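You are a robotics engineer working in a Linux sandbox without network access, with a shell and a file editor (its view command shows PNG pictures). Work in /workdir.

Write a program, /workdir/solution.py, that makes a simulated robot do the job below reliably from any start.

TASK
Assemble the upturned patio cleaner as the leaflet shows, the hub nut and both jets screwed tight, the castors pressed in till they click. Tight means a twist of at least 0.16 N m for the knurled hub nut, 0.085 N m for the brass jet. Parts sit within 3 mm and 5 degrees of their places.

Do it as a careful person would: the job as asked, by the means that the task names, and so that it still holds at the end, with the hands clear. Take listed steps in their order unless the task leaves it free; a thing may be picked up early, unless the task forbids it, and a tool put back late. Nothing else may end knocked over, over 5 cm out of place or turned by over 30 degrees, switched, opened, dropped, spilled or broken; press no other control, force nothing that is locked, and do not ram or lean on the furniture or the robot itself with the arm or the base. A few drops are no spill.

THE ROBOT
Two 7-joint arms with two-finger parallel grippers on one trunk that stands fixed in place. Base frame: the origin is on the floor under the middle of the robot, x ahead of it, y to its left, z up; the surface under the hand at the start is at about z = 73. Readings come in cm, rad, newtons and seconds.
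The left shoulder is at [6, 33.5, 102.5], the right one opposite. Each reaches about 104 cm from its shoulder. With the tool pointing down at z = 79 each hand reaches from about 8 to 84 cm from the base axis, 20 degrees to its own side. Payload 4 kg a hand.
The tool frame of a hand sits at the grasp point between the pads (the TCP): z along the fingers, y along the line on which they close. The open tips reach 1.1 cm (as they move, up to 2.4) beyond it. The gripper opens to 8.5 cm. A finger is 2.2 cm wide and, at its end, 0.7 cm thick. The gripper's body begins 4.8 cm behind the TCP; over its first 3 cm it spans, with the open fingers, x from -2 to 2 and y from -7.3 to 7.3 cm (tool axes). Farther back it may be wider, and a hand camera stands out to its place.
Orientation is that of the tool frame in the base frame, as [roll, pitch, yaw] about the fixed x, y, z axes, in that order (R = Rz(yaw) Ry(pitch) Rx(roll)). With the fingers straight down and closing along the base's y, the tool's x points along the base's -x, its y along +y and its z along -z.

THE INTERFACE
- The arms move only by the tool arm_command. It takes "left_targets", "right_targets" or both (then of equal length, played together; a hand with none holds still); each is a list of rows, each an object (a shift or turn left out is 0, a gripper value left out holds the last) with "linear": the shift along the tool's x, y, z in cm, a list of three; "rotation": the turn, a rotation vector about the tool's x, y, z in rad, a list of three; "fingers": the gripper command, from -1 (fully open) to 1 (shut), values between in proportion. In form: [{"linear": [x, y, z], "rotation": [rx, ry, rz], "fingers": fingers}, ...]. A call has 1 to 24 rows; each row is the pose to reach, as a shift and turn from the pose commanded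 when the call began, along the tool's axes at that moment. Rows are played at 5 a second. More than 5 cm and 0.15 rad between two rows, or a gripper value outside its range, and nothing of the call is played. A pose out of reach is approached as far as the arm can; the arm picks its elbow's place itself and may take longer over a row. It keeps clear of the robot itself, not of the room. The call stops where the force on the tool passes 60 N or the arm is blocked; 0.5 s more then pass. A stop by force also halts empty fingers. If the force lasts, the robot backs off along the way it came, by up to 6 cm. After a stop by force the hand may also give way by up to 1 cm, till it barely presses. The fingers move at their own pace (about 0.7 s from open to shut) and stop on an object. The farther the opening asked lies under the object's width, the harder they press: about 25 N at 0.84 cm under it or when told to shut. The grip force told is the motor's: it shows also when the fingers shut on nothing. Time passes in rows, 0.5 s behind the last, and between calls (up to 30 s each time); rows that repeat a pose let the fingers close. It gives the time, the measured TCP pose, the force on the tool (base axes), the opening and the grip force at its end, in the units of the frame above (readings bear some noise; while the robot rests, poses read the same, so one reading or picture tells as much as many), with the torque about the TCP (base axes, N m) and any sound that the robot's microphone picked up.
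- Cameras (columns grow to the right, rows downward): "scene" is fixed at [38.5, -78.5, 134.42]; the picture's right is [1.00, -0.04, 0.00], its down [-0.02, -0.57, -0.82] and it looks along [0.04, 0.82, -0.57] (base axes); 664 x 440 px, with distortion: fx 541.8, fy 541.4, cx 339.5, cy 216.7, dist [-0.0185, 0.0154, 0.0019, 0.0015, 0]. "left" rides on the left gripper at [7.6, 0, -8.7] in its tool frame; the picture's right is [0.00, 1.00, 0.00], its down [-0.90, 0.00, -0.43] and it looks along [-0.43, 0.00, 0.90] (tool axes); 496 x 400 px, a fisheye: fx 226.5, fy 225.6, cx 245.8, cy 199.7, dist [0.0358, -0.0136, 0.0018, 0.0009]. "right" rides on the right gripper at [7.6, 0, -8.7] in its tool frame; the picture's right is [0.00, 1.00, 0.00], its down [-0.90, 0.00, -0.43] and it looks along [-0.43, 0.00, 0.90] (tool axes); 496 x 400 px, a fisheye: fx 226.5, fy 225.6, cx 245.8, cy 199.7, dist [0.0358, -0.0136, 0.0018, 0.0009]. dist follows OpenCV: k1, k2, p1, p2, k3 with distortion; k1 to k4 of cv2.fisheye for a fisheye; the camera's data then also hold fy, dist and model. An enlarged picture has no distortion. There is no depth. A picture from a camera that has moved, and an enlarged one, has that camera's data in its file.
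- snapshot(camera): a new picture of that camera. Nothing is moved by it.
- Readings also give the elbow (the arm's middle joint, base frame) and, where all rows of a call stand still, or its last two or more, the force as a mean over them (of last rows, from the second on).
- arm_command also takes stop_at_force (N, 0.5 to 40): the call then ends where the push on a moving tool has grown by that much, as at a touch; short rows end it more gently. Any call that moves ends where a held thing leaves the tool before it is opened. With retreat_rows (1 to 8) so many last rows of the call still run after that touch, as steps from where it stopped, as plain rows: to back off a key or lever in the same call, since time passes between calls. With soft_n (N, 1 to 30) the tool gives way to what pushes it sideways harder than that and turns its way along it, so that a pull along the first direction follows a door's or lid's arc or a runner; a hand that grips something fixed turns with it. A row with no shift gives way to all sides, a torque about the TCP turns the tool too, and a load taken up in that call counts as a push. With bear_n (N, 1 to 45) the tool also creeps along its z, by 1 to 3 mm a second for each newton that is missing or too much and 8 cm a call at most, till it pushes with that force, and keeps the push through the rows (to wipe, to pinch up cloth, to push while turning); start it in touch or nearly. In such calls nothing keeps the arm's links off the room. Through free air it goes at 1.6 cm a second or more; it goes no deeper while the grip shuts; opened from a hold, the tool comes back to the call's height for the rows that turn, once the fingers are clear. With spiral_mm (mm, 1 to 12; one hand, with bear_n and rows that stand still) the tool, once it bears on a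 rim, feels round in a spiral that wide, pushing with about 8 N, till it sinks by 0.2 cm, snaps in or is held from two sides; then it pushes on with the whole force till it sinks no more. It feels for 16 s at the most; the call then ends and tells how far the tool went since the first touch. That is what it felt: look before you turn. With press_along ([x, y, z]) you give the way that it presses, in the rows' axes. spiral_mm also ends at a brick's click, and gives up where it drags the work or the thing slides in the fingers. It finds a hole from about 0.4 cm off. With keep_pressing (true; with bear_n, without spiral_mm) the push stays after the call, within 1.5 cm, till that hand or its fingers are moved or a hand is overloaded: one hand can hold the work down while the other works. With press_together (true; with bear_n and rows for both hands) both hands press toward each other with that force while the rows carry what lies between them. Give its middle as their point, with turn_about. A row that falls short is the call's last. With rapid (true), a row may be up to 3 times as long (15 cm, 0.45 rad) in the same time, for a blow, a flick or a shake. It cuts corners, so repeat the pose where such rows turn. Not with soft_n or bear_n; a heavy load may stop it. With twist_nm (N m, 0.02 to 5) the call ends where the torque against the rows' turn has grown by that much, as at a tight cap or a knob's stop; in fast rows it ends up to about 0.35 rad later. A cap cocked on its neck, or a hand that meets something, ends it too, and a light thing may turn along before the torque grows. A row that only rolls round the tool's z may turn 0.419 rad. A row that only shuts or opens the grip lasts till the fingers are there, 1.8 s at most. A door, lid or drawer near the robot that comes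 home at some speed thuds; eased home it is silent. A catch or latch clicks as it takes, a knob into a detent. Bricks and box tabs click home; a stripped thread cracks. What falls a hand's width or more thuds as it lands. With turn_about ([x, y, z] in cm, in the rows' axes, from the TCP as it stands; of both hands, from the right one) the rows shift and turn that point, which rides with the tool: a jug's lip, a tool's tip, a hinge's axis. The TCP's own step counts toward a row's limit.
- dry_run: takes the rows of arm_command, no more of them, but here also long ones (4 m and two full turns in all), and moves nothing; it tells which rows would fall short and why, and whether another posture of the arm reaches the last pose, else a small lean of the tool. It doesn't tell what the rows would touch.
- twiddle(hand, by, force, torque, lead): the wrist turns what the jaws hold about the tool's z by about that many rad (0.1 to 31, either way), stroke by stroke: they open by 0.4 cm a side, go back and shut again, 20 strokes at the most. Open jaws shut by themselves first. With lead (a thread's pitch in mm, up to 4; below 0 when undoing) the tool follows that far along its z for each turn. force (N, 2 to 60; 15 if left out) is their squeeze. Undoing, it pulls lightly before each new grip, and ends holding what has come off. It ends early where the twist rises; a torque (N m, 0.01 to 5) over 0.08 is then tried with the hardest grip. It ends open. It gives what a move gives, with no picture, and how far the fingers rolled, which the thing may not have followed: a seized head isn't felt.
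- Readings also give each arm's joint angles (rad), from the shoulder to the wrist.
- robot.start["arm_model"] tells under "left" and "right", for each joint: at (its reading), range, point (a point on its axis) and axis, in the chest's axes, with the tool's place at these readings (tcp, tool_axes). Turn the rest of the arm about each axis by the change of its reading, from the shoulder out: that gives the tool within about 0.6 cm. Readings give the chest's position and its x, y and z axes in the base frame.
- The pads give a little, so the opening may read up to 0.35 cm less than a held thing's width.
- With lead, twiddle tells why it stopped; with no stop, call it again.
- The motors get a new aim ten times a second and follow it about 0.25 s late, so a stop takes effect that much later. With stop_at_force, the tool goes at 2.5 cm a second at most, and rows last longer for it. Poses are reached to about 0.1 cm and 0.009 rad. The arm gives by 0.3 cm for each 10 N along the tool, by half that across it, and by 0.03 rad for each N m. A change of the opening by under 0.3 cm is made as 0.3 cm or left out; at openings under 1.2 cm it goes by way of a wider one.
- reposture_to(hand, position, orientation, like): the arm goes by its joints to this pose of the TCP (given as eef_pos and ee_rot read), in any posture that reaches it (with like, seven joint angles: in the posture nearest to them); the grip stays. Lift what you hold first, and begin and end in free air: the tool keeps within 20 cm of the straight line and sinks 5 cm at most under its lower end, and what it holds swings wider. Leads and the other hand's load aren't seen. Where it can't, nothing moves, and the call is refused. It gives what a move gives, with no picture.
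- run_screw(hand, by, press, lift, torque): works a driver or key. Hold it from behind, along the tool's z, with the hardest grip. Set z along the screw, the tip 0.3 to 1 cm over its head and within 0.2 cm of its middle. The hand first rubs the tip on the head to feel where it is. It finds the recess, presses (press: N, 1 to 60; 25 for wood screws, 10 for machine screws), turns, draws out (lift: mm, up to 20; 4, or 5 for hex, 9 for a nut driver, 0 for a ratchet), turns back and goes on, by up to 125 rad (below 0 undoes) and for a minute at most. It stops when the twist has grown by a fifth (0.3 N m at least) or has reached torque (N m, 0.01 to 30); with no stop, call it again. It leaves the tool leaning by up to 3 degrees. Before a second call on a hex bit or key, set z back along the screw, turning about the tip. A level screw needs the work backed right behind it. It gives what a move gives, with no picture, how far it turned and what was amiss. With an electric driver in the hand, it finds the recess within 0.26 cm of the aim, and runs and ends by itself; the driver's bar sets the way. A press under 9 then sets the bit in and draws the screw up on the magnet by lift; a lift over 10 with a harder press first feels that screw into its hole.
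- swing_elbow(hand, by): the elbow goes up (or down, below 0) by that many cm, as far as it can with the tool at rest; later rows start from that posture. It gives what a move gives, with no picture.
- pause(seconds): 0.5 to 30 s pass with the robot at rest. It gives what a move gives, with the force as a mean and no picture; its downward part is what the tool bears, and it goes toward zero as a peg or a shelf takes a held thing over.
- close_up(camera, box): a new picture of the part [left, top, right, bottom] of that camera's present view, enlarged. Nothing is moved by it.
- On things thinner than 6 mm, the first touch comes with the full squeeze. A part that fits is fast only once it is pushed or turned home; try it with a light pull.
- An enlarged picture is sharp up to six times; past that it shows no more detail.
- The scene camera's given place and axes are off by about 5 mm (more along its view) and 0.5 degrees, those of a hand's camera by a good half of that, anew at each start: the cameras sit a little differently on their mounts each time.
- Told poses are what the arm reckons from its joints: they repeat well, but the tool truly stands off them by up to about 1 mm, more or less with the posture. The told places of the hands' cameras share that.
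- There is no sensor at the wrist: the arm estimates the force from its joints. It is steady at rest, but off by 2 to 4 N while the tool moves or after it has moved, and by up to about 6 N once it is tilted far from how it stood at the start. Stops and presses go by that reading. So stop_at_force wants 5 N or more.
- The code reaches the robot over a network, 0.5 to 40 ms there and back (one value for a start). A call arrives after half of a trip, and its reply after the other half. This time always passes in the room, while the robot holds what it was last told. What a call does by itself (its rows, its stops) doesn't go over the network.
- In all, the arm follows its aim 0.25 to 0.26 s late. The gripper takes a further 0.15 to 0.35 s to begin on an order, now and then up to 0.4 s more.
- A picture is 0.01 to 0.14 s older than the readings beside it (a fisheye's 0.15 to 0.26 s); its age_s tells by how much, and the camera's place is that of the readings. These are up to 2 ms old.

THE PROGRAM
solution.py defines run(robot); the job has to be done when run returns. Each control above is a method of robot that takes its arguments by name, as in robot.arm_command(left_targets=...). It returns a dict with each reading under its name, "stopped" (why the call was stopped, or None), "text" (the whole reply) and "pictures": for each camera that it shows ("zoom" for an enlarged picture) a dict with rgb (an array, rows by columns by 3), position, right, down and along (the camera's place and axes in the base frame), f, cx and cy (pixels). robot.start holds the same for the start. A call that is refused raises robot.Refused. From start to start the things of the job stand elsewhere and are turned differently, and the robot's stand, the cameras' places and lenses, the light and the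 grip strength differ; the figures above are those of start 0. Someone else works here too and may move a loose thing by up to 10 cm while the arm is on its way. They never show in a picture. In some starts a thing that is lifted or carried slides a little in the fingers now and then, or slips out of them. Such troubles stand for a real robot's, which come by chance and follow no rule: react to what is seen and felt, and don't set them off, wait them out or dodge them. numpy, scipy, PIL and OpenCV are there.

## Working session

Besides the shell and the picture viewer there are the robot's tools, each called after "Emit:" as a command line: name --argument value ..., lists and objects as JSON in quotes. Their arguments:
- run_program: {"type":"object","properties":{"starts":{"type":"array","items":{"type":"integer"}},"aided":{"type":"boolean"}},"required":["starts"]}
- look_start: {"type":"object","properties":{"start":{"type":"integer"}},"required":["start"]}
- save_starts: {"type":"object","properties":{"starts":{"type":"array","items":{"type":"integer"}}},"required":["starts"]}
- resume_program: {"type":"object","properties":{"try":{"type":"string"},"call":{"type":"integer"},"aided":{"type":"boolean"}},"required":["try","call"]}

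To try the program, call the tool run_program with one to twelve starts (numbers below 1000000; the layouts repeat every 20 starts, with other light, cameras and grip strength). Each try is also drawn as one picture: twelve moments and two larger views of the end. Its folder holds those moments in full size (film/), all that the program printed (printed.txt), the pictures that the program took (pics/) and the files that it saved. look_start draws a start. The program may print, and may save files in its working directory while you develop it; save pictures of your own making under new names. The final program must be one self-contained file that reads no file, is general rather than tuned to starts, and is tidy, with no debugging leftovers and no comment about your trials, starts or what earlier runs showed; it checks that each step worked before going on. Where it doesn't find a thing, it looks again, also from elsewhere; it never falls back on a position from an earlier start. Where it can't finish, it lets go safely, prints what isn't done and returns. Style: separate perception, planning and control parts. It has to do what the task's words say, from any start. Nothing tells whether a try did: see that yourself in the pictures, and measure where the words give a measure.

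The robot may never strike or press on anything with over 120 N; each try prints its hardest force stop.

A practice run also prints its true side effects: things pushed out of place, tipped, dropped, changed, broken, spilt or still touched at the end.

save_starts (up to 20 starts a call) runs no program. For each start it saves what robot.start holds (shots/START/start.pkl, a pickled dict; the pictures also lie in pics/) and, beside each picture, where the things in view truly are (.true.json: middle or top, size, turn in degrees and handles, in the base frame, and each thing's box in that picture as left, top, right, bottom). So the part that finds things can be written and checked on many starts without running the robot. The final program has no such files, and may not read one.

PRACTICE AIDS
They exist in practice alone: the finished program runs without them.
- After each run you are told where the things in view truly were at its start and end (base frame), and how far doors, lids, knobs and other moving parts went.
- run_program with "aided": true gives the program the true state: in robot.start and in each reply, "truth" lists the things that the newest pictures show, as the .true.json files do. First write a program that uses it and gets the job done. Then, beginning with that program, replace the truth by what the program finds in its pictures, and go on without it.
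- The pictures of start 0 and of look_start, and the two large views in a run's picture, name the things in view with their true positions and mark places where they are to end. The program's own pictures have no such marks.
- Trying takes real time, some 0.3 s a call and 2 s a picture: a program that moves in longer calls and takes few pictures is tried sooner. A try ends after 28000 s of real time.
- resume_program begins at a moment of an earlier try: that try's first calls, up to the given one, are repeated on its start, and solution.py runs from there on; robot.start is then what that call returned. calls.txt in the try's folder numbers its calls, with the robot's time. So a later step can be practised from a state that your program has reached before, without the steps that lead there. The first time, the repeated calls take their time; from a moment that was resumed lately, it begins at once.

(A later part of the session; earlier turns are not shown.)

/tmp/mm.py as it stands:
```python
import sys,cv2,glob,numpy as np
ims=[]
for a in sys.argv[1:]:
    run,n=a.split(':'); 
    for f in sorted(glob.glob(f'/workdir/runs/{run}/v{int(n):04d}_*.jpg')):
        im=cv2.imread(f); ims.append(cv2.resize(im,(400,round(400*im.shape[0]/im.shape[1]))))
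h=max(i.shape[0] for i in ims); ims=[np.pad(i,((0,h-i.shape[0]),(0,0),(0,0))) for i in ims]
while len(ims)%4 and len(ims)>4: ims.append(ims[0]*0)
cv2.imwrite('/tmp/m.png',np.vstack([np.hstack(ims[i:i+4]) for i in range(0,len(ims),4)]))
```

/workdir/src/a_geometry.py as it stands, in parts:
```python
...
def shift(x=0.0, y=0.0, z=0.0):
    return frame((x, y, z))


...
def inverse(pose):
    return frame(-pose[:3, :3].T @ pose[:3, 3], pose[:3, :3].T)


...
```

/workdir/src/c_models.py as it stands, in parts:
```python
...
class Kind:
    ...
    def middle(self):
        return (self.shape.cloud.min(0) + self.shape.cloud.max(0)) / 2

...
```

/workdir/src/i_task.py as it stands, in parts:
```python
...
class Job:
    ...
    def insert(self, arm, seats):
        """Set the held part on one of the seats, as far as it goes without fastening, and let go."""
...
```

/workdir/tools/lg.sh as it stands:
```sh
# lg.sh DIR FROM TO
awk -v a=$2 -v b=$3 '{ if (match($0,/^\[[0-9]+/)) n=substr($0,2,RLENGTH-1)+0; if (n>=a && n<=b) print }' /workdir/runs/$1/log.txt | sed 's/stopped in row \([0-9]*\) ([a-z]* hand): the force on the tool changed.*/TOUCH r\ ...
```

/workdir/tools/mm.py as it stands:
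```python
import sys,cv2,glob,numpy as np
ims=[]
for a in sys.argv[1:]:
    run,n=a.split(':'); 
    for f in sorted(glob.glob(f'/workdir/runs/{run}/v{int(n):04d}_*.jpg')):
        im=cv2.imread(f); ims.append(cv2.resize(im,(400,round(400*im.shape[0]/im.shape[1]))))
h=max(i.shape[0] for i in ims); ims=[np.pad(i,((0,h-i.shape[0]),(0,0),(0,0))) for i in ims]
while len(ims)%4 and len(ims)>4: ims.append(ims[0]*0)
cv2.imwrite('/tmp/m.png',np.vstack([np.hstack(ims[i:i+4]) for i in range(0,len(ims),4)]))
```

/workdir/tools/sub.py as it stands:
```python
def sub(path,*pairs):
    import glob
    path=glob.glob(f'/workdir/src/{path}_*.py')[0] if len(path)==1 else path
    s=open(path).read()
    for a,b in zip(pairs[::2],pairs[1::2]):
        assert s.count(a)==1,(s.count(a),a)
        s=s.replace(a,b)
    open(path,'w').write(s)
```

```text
truly, at the end (base frame, cm): patio cleaner deck middle [47.3, -2.0, 75.9], turned -95.0 degrees; ball bearing middle [47.4, -1.9, 74.8], turned -116.0 degrees; seal collar middle [47.4, -2.0, 75.9], turned 127.0 degrees; spray bar middle [47.3, -2.0, 76.9], turned -95.0 degrees; knurled hub nut middle [47.3, -2.0, 78.3], turned -97.0 degrees; castor middle [38.7, 9.3, 77.0], turned 63.0 degrees; castor middle [33.2, 24.1, 74.0], turned 121.0 degrees; castor middle [55.8, -13.0, 76.9], turned -154.0 degrees; castor middle [58.6, 6.7, 76.9], turned -34.0 degrees; brass jet middle [48.1, 5.8, 77.9], turned 174.0 degrees; brass jet middle [46.6, -9.7, 77.9], turned -20.0 degrees; alloy pump head middle [36.0, -57.0, 75.5], turned -90.0 degrees; brown mailer front wall middle [31.3, 51.5, 73.1], turned to 0.0 degrees (shut 90.0, open 0.0); brown mailer middle [38.7, 51.5, 73.1], turned -90.0 degrees; brown mailer right front ear middle [31.4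, 41.0, 73.1], turned to -0.0 degrees (shut 90.0, open 0.0); seal retainer middle [36.5, -40.2, 73.5], turned -90.0 degrees
truly, parts that move: brown mailer right inner wall turns from 90 (shut) to 0 (open) degrees: -0 at the start, -0 to -0 on the way, -0 at the end; brown mailer right wall top turns from 90 (shut) to 0 (open) degrees: -0 at the start, -0 to -0 on the way, -0 at the end; brown mailer right outer wall turns from 90 (shut) to 0 (open) degrees: -0 at the start, -0 to -0 on the way, -0 at the end; brown mailer right front ear turns from 90 (shut) to 0 (open) degrees: -0 at the start, -0 to -0 on the way, -0 at the end; brown mailer right lid wing turns from 90 (shut) to 0 (open) degrees: 0 at the start, 0 to 0 on the way, 0 at the end; brown mailer right back ear turns from 90 (shut) to 0 (open) degrees: 0 at the start, 0 to 0 on the way, 0 at the end; brown mailer front wall turns from 90 (shut) to 0 (open) degrees: 0 at the start, 0 to 0 on the way, 0 at the end; brown mailer left front ear turns from 90 (shut) to 0 (open) degrees: -0 at the start, -0 to -0 on the way, -0 at the end
[422] Setback: the castor isn't on its seat
[540] Setback: the castor doesn't sit right
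[621] Setback: the castor isn't on its seat
[732] Setback: the castor's seat can't be made out
[939] Setback: the left hand was stopped: stopped in row 3 (left hand): the force on the tool changed by as much as was asked; the commanded pose now lies on the row's line, as far along as the tool got
[1023] Setback: the castor doesn't sit right
[1158] Setback: the left hand was stopped: stopped in row 2 (left hand): the force on the tool changed by as much as was asked; the commanded pose now lies on the row's line, as far along as the tool got
[1243] Setback: the castor doesn't sit right
[1290] Setback: the castor isn't on its seat
[1372] Setback: the castor's seat can't be made out
[1670] Setback: the left hand was stopped: stopped in row 2 (left hand): the force on the tool changed by as much as was asked; the commanded pose now lies on the row's line, as far along as the tool got
[1681] Not done: castor, castor, castor

start 116: the program ran to its end; ended at 2598 s after 1650 calls; force stops 0; side effects: none; picture: runs/040_start116/film.png
truly, at the start (base frame, cm): patio cleaner deck middle [53.0, 3.5, 75.9], turned -90.0 degrees; ball bearing middle [59.6, 19.0, 73.6], turned 82.0 degrees; seal collar middle [34.1, -2.4, 73.4], turned -94.0 degrees; spray bar middle [35.7, 21.7, 73.6], turned 101.0 degrees; knurled hub nut middle [60.4, 24.1, 73.7], turned -22.0 degrees; castor middle [64.8, -12.4, 74.0], turned -26.0 degrees; castor middle [55.9, -21.5, 74.0], turned -31.0 degrees; castor middle [45.9, -20.1, 74.0], turned -26.0 degrees; castor middle [68.0, 13.9, 74.0], turned -122.0 degrees; brass jet middle [38.1, -19.2, 73.8], turned -134.0 degrees; brass jet middle [67.3, -3.4, 73.8], turned 116.0 degrees; grease tin middle [58.5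, 37.3, 73.8], turned -75.0 degrees; brown mailer right inner wall middle [43.7, 38.7, 73.1], turned to -0.0 degrees (shut 90.0, open 0.0); cup seal middle [54.8, -28.8, 73.4], turned -90.0 degrees; cup seal middle [47.9, -29.1, 73.4], turned -90.0 degrees; brown mailer right wall top middle [43.7, 41.7, 73.1], turned to -0.0 degrees (shut 90.0, open 0.0)
truly, at the end (base frame, cm): patio cleaner deck middle [53.0, 3.4, 75.9], turned -90.0 degrees; ball bearing middle [53.0, 3.4, 74.8], turned -140.0 degrees; seal collar middle [53.0, 3.4, 75.9], turned -104.0 degrees; spray bar middle [53.0, 3.4, 76.9], turned 90.0 degrees; knurled hub nut middle [53.0, 3.4, 78.3], turned -32.0 degrees; castor middle [42.7, -6.0, 77.0], turned 120.0 degrees; castor middle [43.1, 14.0, 77.0], turned 90.0 degrees; castor middle [62.3, -6.6, 77.0], turned -165.0 degrees; castor middle [63.5, 13.3, 77.0], turned -1.0 degrees; brass jet middle [53.0, -4.4, 77.9], turned 15.0 degrees; brass jet middle [53.0, 11.2, 77.9], turned -179.0 degrees; alloy pump head middle [41.0, -52.0, 75.5], turned -90.0 degrees; brown mailer right front ear middle [36.4, 46.0, 73.1], turned to -0.0 degrees (shut 90.0, open 0.0); brown mailer front wall middle [36.3, 56.5, 73.1], turned to 0.0 degrees (shut 90.0, open 0.0); brown mailer right outer wall middle [43.7, 44.9, 73.1], turned to -0.0 degrees (shut 90.0, open 0.0); brown mailer middle [43.7, 56.5, 73.1], turned -90.0 degrees
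truly, parts that move: brown mailer right inner wall turns from 90 (shut) to 0 (open) degrees: -0 at the start, -0 to -0 on the way, -0 at the end; brown mailer right wall top turns from 90 (shut) to 0 (open) degrees: -0 at the start, -0 to -0 on the way, -0 at the end; brown mailer right back ear turns from 90 (shut) to 0 (open) degrees: 0 at the start, 0 to 0 on the way, 0 at the end; brown mailer right outer wall turns from 90 (shut) to 0 (open) degrees: -0 at the start, -0 to -0 on the way, -0 at the end; brown mailer right front ear turns from 90 (shut) to 0 (open) degrees: -0 at the start, -0 to -0 on the way, -0 at the end; brown mailer front wall turns from 90 (shut) to 0 (open) degrees: 0 at the start, 0 to 0 on the way, 0 at the end; brown mailer right lid wing turns from 90 (shut) to 0 (open) degrees: 0 at the start, 0 to 0 on the way, 0 at the end
[82] Setback: the ball bearing left the fingers
[502] Setback: the castor isn't on its seat
[569] Setback: the castor isn't where it was seen
[658] Setback: the castor isn't on its seat
[863] Setback: the castor doesn't sit right
[880] Setback: the castor lies otherwise than planned for
[963] Setback: the castor doesn't sit right
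[1026] Setback: the left hand was stopped: stopped in row 2 (left hand): the force on the tool changed by as much as was asked; the commanded pose now lies on the row's line, as far along as the tool got
[1143] Setback: the left hand was stopped: stopped in row 3 (left hand): the force on the tool changed by as much as was asked; the commanded pose now lies on the row's line, as far along as the tool got
[1252] Setback: the castor left the fingers
[1391] Setback: the castor isn't on its seat
[1478] Setback: no castor is to be seen
[1650] Not done: castor, castor, castor, castor

start 117: the program ran to its end; ended at 3112 s after 1990 calls; force stops 0; side effects: none; picture: runs/040_start117/film.png
truly, at the start (base frame, cm): patio cleaner deck middle [45.7, -2.7, 75.9], turned 17.0 degrees; ball bearing middle [46.5, 21.3, 73.6], turned -34.0 degrees; seal collar middle [54.4, 17.2, 73.4], turned 75.0 degrees; spray bar middle [32.5, 25.8, 73.6], turned -1.0 degrees; knurled hub nut middle [35.8, 17.9, 73.7], turned 77.0 degrees; castor middle [59.4, -27.4, 74.0], turned -94.0 degrees; castor middle [27.0, -4.1, 74.0], turned -20.0 degrees; castor middle [24.9, 11.6, 74.0], turned -87.0 degrees; castor middle [40.6, -26.6, 74.0], turned 22.0 degrees; brass jet middle [30.4, -26.3, 73.8], turned 116.0 degrees; brass jet middle [26.2, -15.8, 73.8], turned -28.0 degrees; grease tin middle [48.5, 32.3, 73.8], turned -75.0 degrees; leaflet middle [73.3, 6.2, 86.3], turned -92.0 degrees; cup seal middle [44.8, -33.8, 73.4], turned -90.0 degrees; cup seal middle [37.9, -34.1, 73.4], turned -90.0 degrees; hollow dowel middle [51.5, -34.0, 73.6], turned -90.0 degrees
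truly, at the end (base frame, cm): patio cleaner deck middle [45.8, -2.5, 75.9], turned 16.0 degrees; ball bearing middle [45.8, -2.5, 74.8], turned -39.0 degrees; seal collar middle [45.8, -2.5, 75.9], turned 72.0 degrees; spray bar middle [45.8, -2.5, 76.9], turned 16.0 degrees; knurled hub nut middle [45.8, -2.5, 78.3], turned 51.0 degrees; castor middle [53.0, 9.3, 76.9], turned -45.0 degrees; castor middle [49.0, 21.2, 74.0], turned 150.0 degrees; castor middle [24.9, 11.6, 74.0], turned -87.0 degrees; castor middle [38.5, -15.0, 76.9], turned -164.0 degrees; brass jet middle [38.3, -4.7, 77.9], turned -75.0 degrees; brass jet middle [53.3, -0.4, 77.9], turned 92.0 degrees; alloy pump head middle [31.0, -57.0, 75.5], turned -90.0 degrees; brown mailer middle [33.7, 51.5, 73.1], turned -90.0 degrees; brown mailer front wall middle [26.3, 51.5, 73.1], turned to 0.0 degrees (shut 90.0, open 0.0); seal retainer middle [31.5, -40.2, 73.5], turned -90.0 degrees; brown mailer back wall middle [41.1, 51.5, 73.1], turned to -0.0 degrees (shut 90.0, open 0.0)
truly, parts that move: brown mailer right inner wall turns from 90 (shut) to 0 (open) degrees: -0 at the start, -0 to -0 on the way, -0 at the end; brown mailer right wall top turns from 90 (shut) to 0 (open) degrees: -0 at the start, -0 to -0 on the way, -0 at the end; brown mailer right front ear turns from 90 (shut) to 0 (open) degrees: -0 at the start, -0 to -0 on the way, -0 at the end; brown mailer right outer wall turns from 90 (shut) to 0 (open) degrees: -0 at the start, -0 to -0 on the way, -0 at the end; brown mailer right lid wing turns from 90 (shut) to 0 (open) degrees: 0 at the start, 0 to 0 on the way, 0 at the end; brown mailer right back ear turns from 90 (shut) to 0 (open) degrees: 0 at the start, 0 to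 0 on the way, 0 at the end; brown mailer front wall turns from 90 (shut) to 0 (open) degrees: 0 at the start, 0 to 0 on the way, 0 at the end; brown mailer back wall turns from 90 (shut) to 0 (open) degrees: -0 at the start, -0 to -0 on the way, -0 at the end
[317] Setback: no brass jet is to be seen
[482] Setback: the castor isn't on its seat
[635] Setback: the castor's seat can't be made out
[932] Setback: the left hand was stopped: stopped in row 2 (left hand): the force on the tool changed by as much as was asked; the commanded pose now lies on the row's line, as far along as the tool got
[1035] Setback: the castor's seat can't be made out
[1246] Setback: the left hand was stopped: stopped in row 2 (left hand): the force on the tool changed by as much as was asked; the commanded pose now lies on the row's line, as far along as the tool got
[1351] Setback: the castor's seat can't be made out
[1563] Setback: the left hand was stopped: stopped in row 2 (left hand): the force on the tool changed by as much as was asked; the commanded pose now lies on the row's line, as far along as the tool got
[1666] Setback: the castor's seat can't be made out
[1990] Not done: castor, castor, castor

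start 118: the program ran to its end; ended at 3193 s after 2016 calls; force stops 0; side effects: none; picture: runs/040_start118/film.png
truly, at the start (base frame, cm): patio cleaner deck middle [56.6, 6.0, 75.9], turned -94.0 degrees; ball bearing middle [36.7, 10.8, 73.6], turned -19.0 degrees; seal collar middle [61.4, 22.5, 73.4], turned 98.0 degrees; spray bar middle [38.4, 24.1, 73.6], turned -107.0 degrees; knurled hub nut middle [55.2, 23.6, 73.7], turned 37.0 degrees; castor middle [61.2, -22.6, 74.0], turned -67.0 degrees; castor middle [65.2, -12.2, 74.0], turned 82.0 degrees; castor middle [34.9, 1.1, 74.0], turned -170.0 degrees; castor middle [36.6, -8.3, 74.0], turned 141.0 degrees; brass jet middle [53.1, -23.0, 73.8], turned 35.0 degrees; brass jet middle [43.9, -20.5, 73.8], turned -56.0 degrees; grease tin middle [58.5, 37.3, 73.8], turned -75.0 degrees; brown mailer right inner wall middle [43.7, 38.7, 73.1], turned to -0.0 degrees (shut 90.0, open 0.0); brown mailer right wall top middle [43.7, 41.7, 73.1], turned to -0.0 degrees (shut 90.0, open 0.0); brown mailer right outer wall middle [43.7, 44.8, 73.1], turned to -0.0 degrees (shut 90.0, open 0.0); brown mailer right back ear middle [51.0, 46.0, 73.1], turned to 0.0 degrees (shut 90.0, open 0.0)
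truly, at the end (base frame, cm): patio cleaner deck middle [56.5, 5.8, 75.9], turned -94.0 degrees; ball bearing middle [56.5, 5.8, 74.8], turned -48.0 degrees; seal collar middle [56.5, 5.8, 75.9], turned 84.0 degrees; spray bar middle [56.5, 5.8, 76.9], turned -94.0 degrees; knurled hub nut middle [56.5, 5.8, 78.3], turned 27.0 degrees; castor middle [76.2, -21.8, 74.0], turned -9.0 degrees; castor middle [46.6, 16.3, 77.0], turned 176.0 degrees; castor middle [65.1, -4.8, 77.0], turned -167.0 degrees; castor middle [46.4, -3.9, 76.9], turned -47.0 degrees; brass jet middle [57.0, 13.6, 77.9], turned 177.0 degrees; brass jet middle [56.0, -2.0, 77.9], turned -4.0 degrees; alloy pump head middle [41.0, -52.0, 75.5], turned -90.0 degrees; brown mailer right front ear middle [36.4, 46.0, 73.1], turned to -0.0 degrees (shut 90.0, open 0.0); brown mailer front wall middle [36.3, 56.5, 73.1], turned to 0.0 degrees (shut 90.0, open 0.0); brown mailer right outer wall middle [43.7, 44.8, 73.1], turned to -0.0 degrees (shut 90.0, open 0.0); brown mailer middle [43.7, 56.5, 73.1], turned -90.0 degrees
truly, parts that move: brown mailer right inner wall turns from 90 (shut) to 0 (open) degrees: -0 at the start, -0 to -0 on the way, -0 at the end; brown mailer right wall top turns from 90 (shut) to 0 (open) degrees: -0 at the start, -0 to -0 on the way, -0 at the end; brown mailer right outer wall turns from 90 (shut) to 0 (open) degrees: -0 at the start, -0 to -0 on the way, -0 at the end; brown mailer right back ear turns from 90 (shut) to 0 (open) degrees: 0 at the start, 0 to 0 on the way, 0 at the end; brown mailer right front ear turns from 90 (shut) to 0 (open) degrees: -0 at the start, -0 to -0 on the way, -0 at the end; brown mailer front wall turns from 90 (shut) to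 0 (open) degrees: 0 at the start, 0 to 0 on the way, 0 at the end; brown mailer right lid wing turns from 90 (shut) to 0 (open) degrees: 0 at the start, 0 to 0 on the way, 0 at the end
[326] Setback: the brass jet isn't on its seat
[445] Setback: the castor left the fingers
[599] Setback: the castor doesn't sit right
[634] Setback: the castor isn't on its seat
[862] Setback: the castor left the fingers
[1220] Setback: the right hand was stopped: stopped in row 2 (right hand): the force on the tool changed by as much as was asked; the commanded pose now lies on the row's line, as far along as the tool got
[1324] Setback: the castor isn't where it was seen
[1528] Setback: a finger met something at the castor
[1666] Setback: the castor's seat can't be made out
[1774] Setback: the castor left the fingers
[1884] Setback: the left hand was stopped: stopped in row 2 (left hand): the force on the tool changed by as much as was asked; the commanded pose now lies on the row's line, as far along as the tool got
[2014] Setback: the castor isn't on its seat
[2016] Not done: castor, castor, castor, castor

start 119: the program ran to its end; ended at 2371 s after 1523 calls; force stops 0; side effects: none; picture: runs/040_start119/film.png
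truly, at the start (base frame, cm): patio cleaner deck middle [43.0, -1.5, 75.9], turned -90.0 degrees; ball bearing middle [53.8, 14.1, 73.6], turned -119.0 degrees; seal collar middle [23.9, -0.1, 73.4], turned 172.0 degrees; spray bar middle [29.7, 19.6, 73.6], turned 54.0 degrees; knurled hub nut middle [47.8, 21.5, 73.7], turned 106.0 degrees; castor middle [33.1, -25.0, 74.0], turned 153.0 degrees; castor middle [25.1, -10.5, 74.0], turned -114.0 degrees; castor middle [43.8, -27.4, 74.0], turned 153.0 degrees; castor middle [58.7, -13.1, 74.0], turned -113.0 degrees; brass jet middle [23.7, -21.9, 73.8], turned 130.0 degrees; brass jet middle [26.7, 8.6, 73.8], turned 158.0 degrees; grease tin middle [48.5, 32.3, 73.8], turned -75.0 degrees; hollow dowel middle [51.5, -34.0, 73.6], turned -90.0 degrees; leaflet middle [74.9, -8.2, 86.3], turned -92.0 degrees; cup seal middle [44.8, -33.8, 73.4], turned -90.0 degrees; brown mailer right lid wing middle [48.4, 41.8, 73.1], turned to 0.0 degrees (shut 90.0, open 0.0)
truly, at the end (base frame, cm): patio cleaner deck middle [43.1, -1.6, 75.9], turned -90.0 degrees; ball bearing middle [43.1, -1.6, 74.8], turned -114.0 degrees; seal collar middle [43.1, -1.6, 75.9], turned 145.0 degrees; spray bar middle [43.1, -1.6, 76.9], turned 90.0 degrees; knurled hub nut middle [43.1, -1.6, 78.3], turned 110.0 degrees; castor middle [53.5, 7.9, 77.0], turned -30.0 degrees; castor middle [49.0, 17.1, 74.0], turned 150.0 degrees; castor middle [59.4, 4.3, 74.0], turned -142.0 degrees; castor middle [58.7, -13.1, 74.0], turned -113.0 degrees; brass jet middle [43.1, 6.2, 77.9], turned 179.0 degrees; brass jet middle [43.0, -9.4, 77.9], turned 0.0 degrees; alloy pump head middle [31.0, -57.0, 75.5], turned -90.0 degrees; brown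 mailer middle [33.7, 51.5, 73.1], turned -90.0 degrees; brown mailer front wall middle [26.3, 51.5, 73.1], turned to 0.0 degrees (shut 90.0, open 0.0); seal retainer middle [31.5, -40.2, 73.5], turned -90.0 degrees; brown mailer back wall middle [41.2, 51.5, 73.1], turned to -0.0 degrees (shut 90.0, open 0.0)
truly, parts that move: brown mailer right lid wing turns from 90 (shut) to 0 (open) degrees: 0 at the start, 0 to 0 on the way, 0 at the end; brown mailer right inner wall turns from 90 (shut) to 0 (open) degrees: -0 at the start, -0 to -0 on the way, -0 at the end; brown mailer right wall top turns from 90 (shut) to 0 (open) degrees: -0 at the start, -0 to -0 on the way, -0 at the end; brown mailer right outer wall turns from 90 (shut) to 0 (open) degrees: -0 at the start, -0 to -0 on the way, -0 at the end; brown mailer right front ear turns from 90 (shut) to 0 (open) degrees: -0 at the start, -0 to -0 on the way, -0 at the end; brown mailer right back ear turns from 90 (shut) to 0 (open) degrees: 0 at the start, 0 to 0 on the way, 0 at the end; brown mailer front wall turns from 90 (shut) to 0 (open) degrees: 0 at the start, 0 to 0 on the way, 0 at the end; brown mailer back wall turns from 90 (shut) to 0 (open) degrees: -0 at the start, -0 to -0 on the way, -0 at the end
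[390] Setback: the castor isn't on its seat
[476] Setback: the castor's seat can't be made out
[584] Setback: the left hand was stopped: stopped in row 2 (left hand): the force on the tool changed by as much as was asked; the commanded pose now lies on the row's line, as far along as the tool got
[672] Setback: the castor doesn't sit right
[709] Setback: the castor isn't on its seat
[793] Setback: the left hand was stopped: stopped in row 2 (left hand): the force on the tool changed by as much as was asked; the commanded pose now lies on the row's line, as far along as the tool got
[888] Setback: the castor doesn't sit right
[1095] Setback: the left hand was stopped: stopped in row 2 (left hand): the force on the tool changed by as much as was asked; the commanded pose now lies on the row's line, as far along as the tool got
[1401] Setback: the castor's seat can't be made out
[1490] Setback: the castor doesn't sit right
[1519] Setback: the castor isn't on its seat
[1523] Not done: castor, castor, castor, castor
```

```bash
cd /workdir && python3 - <<'E'
import sys,re,glob; sys.path.insert(0,'tools')
from sub import sub
sub('e','''        for pose in (home @ shift(*kind.middle) @ attitude @ shift(*-kind.middle) for attitude in turns):
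''','''        for pose in (home @ pivot @ attitude @ inverse(pivot) for attitude in turns):
''','''    kind = seat.kind
    on_axis =''','''    kind, pivot = seat.kind, shift(z=seat.kind.middle[2])
    on_axis =''')
E
f() { echo "== $1"; sh tools/lg.sh 040_start$1 $2 $3 150 | grep -v "^ [a-z]" | grep -v "TRUE \(patio\|ball\|seal\|spray\|knurled\)"; }; sh tools/lg.sh 040_start119 385 391 150; f 110 228 237; f 112 318 336; f 113 310 326; f 114 305 315; f 118 312 328
```

```text
[385] release [ 0.05 -0.01 0.14] F [0.9, -0.2, 4.2]
[386] TRUE castor [53.6 8.3 77. ] -1.0 tilt 0
[390] seat s0.77 [ 0.03 -0.1 0.07 0. 0. -0. ] deckz 73.00 | deck s0.61 [-0.04 0.21 0. -0. ] play -0.2
[390] stance castor [-0.07 0.05 0.08] lean 0.021 yaw -8 s0.23
[390] *** Setback: the castor isn't on its seat
== 110
[232] part brass jet s0.84 lean 90 [63.39 -2.1 73.8 ] [ 0.02 0.04 0. -0. -0. 0. ]
[236] part brass jet s0.84 lean 90 [63.39 -2.1 73.8 ] [0. 0. 0. 0. 0. 0.]
[236] *** Setback: the brass jet isn't where it was seen
== 112
[320] part brass jet s0.78 lean 90 [28.83 -8. 73.81] [ 0.04 -0.01 0. 0. 0. -0. ]
[332] held s0.76 [ 0.07 0.02 -0.01 0. -0.02 -0. ] gap [1.84]
[334] seat s0.72 [ 0.21 0.1 0.11 -0. -0. 0.02] deckz 73.06 | deck s0.62 [ 0.03 -0.01 -0.02 0.03] play -4.4
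[334] *** Setback: the brass jet can't be fitted as it is held
== 113
[310] held s0.88 [ 0.15 -0.02 -0.23 -0. 0.04 0.01] gap [1.85]
[312] seat s0.76 [ 0.01 -0. -0.01 -0. -0. 0.02] deckz 72.98 | deck s0.81 [ 0.02 0.04 -0.04 -0. ] play -2.5
[315] held s0.83 [ 0.01 0. 0.03 -0. -0.01 0. ] gap [1.85]
[317] seat s0.64 [-0.01 0.02 0.01 0. -0. 0.02] deckz 73.01 | deck s0.82 [-0.01 -0.02 0.02 -0. ] play -2.5
[319] TRUE brass jet [48.5 15.2 78.2] 168.0 tilt 2
[319] {'sf': 6.0} [49.17, 1.3, 79.63] F [0.7, 0.5, 2.1] gap 1.85 TOUCH r9
[319] release [ 0.03 -0.02 0.66] F [0.7, 0.5, 2.1]
[320] TRUE brass jet [48.6 -0.4 78.3] -18.0 tilt 2
[324] seat s0.62 [-0.02 0.02 -0.01 -0. 0. 0.01] deckz 72.98 | deck s0.82 [-0. -0.04 -0.01 0. ] play 3.0
[324] stance brass jet [-0.02 -0.71 0.78] lean 0.028 yaw 9 s0.48
[324] *** Setback: the brass jet doesn't sit right
[325] CHOOSE brass jet [48.67 -0.38 78.54] left cost 0.43 w1.85 grasp 0.12 spare 1.4 pick tilt 1d camyaw -108 place tilt 1d camyaw -102 [49.39 -0.4 76
== 114
[311] held s0.70 [-0.03 -0.1 -0.09 -0. -0.04 0. ] gap [1.84]
[313] seat s0.38 [ 0.02 0.04 0.05 -0.01 0. 0. ] deckz 73.02 | deck s0.54 [0.09 0.12 0.03 0. ] play -3.0
[313] seat s0.38 [ 0.02 0.04 0.05 -0.01 0. 0. ] deckz 73.02 | deck s0.54 [0.09 0.12 0.03 0. ] play -3.0
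[313] *** Setback: the brass jet's seat can't be made out
== 118
[312] held s0.90 [ 0.01 -0.03 -0.09 0. 0.03 -0. ] gap [1.84]
[314] seat s0.75 [-0.04 -0.02 -0. 0. -0. 0. ] deckz 72.99 | deck s0.76 [-0.1 0.08 0.02 0. ] play -3.0
[317] held s0.85 [ 0.02 0. 0.01 0. -0. 0. ] gap [1.84]
[319] seat s0.72 [-0. -0.04 -0.02 -0. -0. 0.02] deckz 72.97 | deck s0.83 [ 0.04 -0.01 0. -0. ] play -3.4
[321] TRUE brass jet [57.4 13.5 78.2] 173.0 tilt 2
[321] release [0.05 0.03 0.38] F [-2.6, 2.6, 2.0]
[322] TRUE brass jet [55.5 -2. 78.3] -7.0 tilt 0
[326] seat s0.67 [ 0.07 -0.02 0.05 0. -0. -0. ] deckz 73.04 | deck s0.81 [-0.03 -0.02 0.01 -0. ] play -3.4
[326] stance brass jet [0.01 0.01 0.44] lean 0.023 yaw 90 s0.24
[326] *** Setback: the brass jet isn't on its seat
```

```bash
cd /workdir && python3 tools/mm.py 040_start110:232 040_start110:236 040_start118:326 040_start114:313; for a in "110 237 600" "117 60 400"; do set -- $a; echo == $1; sh tools/lg.sh 040_start$1 $2 $3 110 | grep -i "jet" | grep -v "stance\|TRUE\|part"; done
```

```text
== 110
 brass jet 44.3,-5.4,73.8 104 lean 90 s0.61 
 brass jet 63.4,-2.1,73.5 -116 lean 89 s0.26
[299] CHOOSE brass jet [63.4 -2.1 73.54] right cost 2.51 w1.85 grasp 1.64 spare 1.4 pick tilt 35d camyaw 154 p
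[307] *** Setback: the brass jet isn't where it was seen
 brass jet 44.1,-5.3,73.8 104 lean 90 s0.56 
 brass jet 63.4,-2.1,73.6 -114 lean 91 s0.16
[370] CHOOSE brass jet [63.42 -2.09 73.62] left cost 3.69 w1.85 grasp 1.59 spare 1.4 pick tilt 35d camyaw 157 
[378] *** Setback: the brass jet isn't where it was seen
 brass jet 44.5,-5.5,73.8 -166 lean 90 s0.50
[450] CHOOSE brass jet [44.49 -5.5 73.8 ] right cost 5.44 w2.00 grasp 1.74 spare 1.4 pick tilt 0u camyaw -91 p
[468] CHOOSE brass jet [ 44. -16. 73.8] right cost 1.95 w1.85 grasp 1.15 spare 1.4 pick tilt 35d camyaw 120 pl
[525] *** Fitted: brass jet
[525] *** Setback: no brass jet is to be seen
 brass jet 63.2,-2.1,74.0 39 lean 180 s0.39
[586] CHOOSE brass jet [63.21 -2.07 73.97] right cost 13.01 w1.85 grasp 1.57 spare 1.4 pick tilt 35d camyaw -5
== 117
 brass jet 26.2,-15.8,73.8 -27 lean 90 s0.58
[235] CHOOSE brass jet [ 26.25 -15.83 73.8 ] left cost 3.08 w1.85 grasp 0.00 spare 1.4 pick tilt 0d camyaw -11
[256] CHOOSE brass jet [ 26. -13. 73.8] right cost 2.35 w1.85 grasp 1.18 spare 1.4 pick tilt 45u camyaw 150 pl
[317] *** Fitted: brass jet
[317] *** Setback: no brass jet is to be seen
 brass jet 30.3,-26.3,73.8 116 lean 90 s0.55
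[379] CHOOSE brass jet [ 30.33 -26.33 73.8 ] left cost 2.14 w1.85 grasp 1.05 spare 1.4 pick tilt 55u camyaw -1
```

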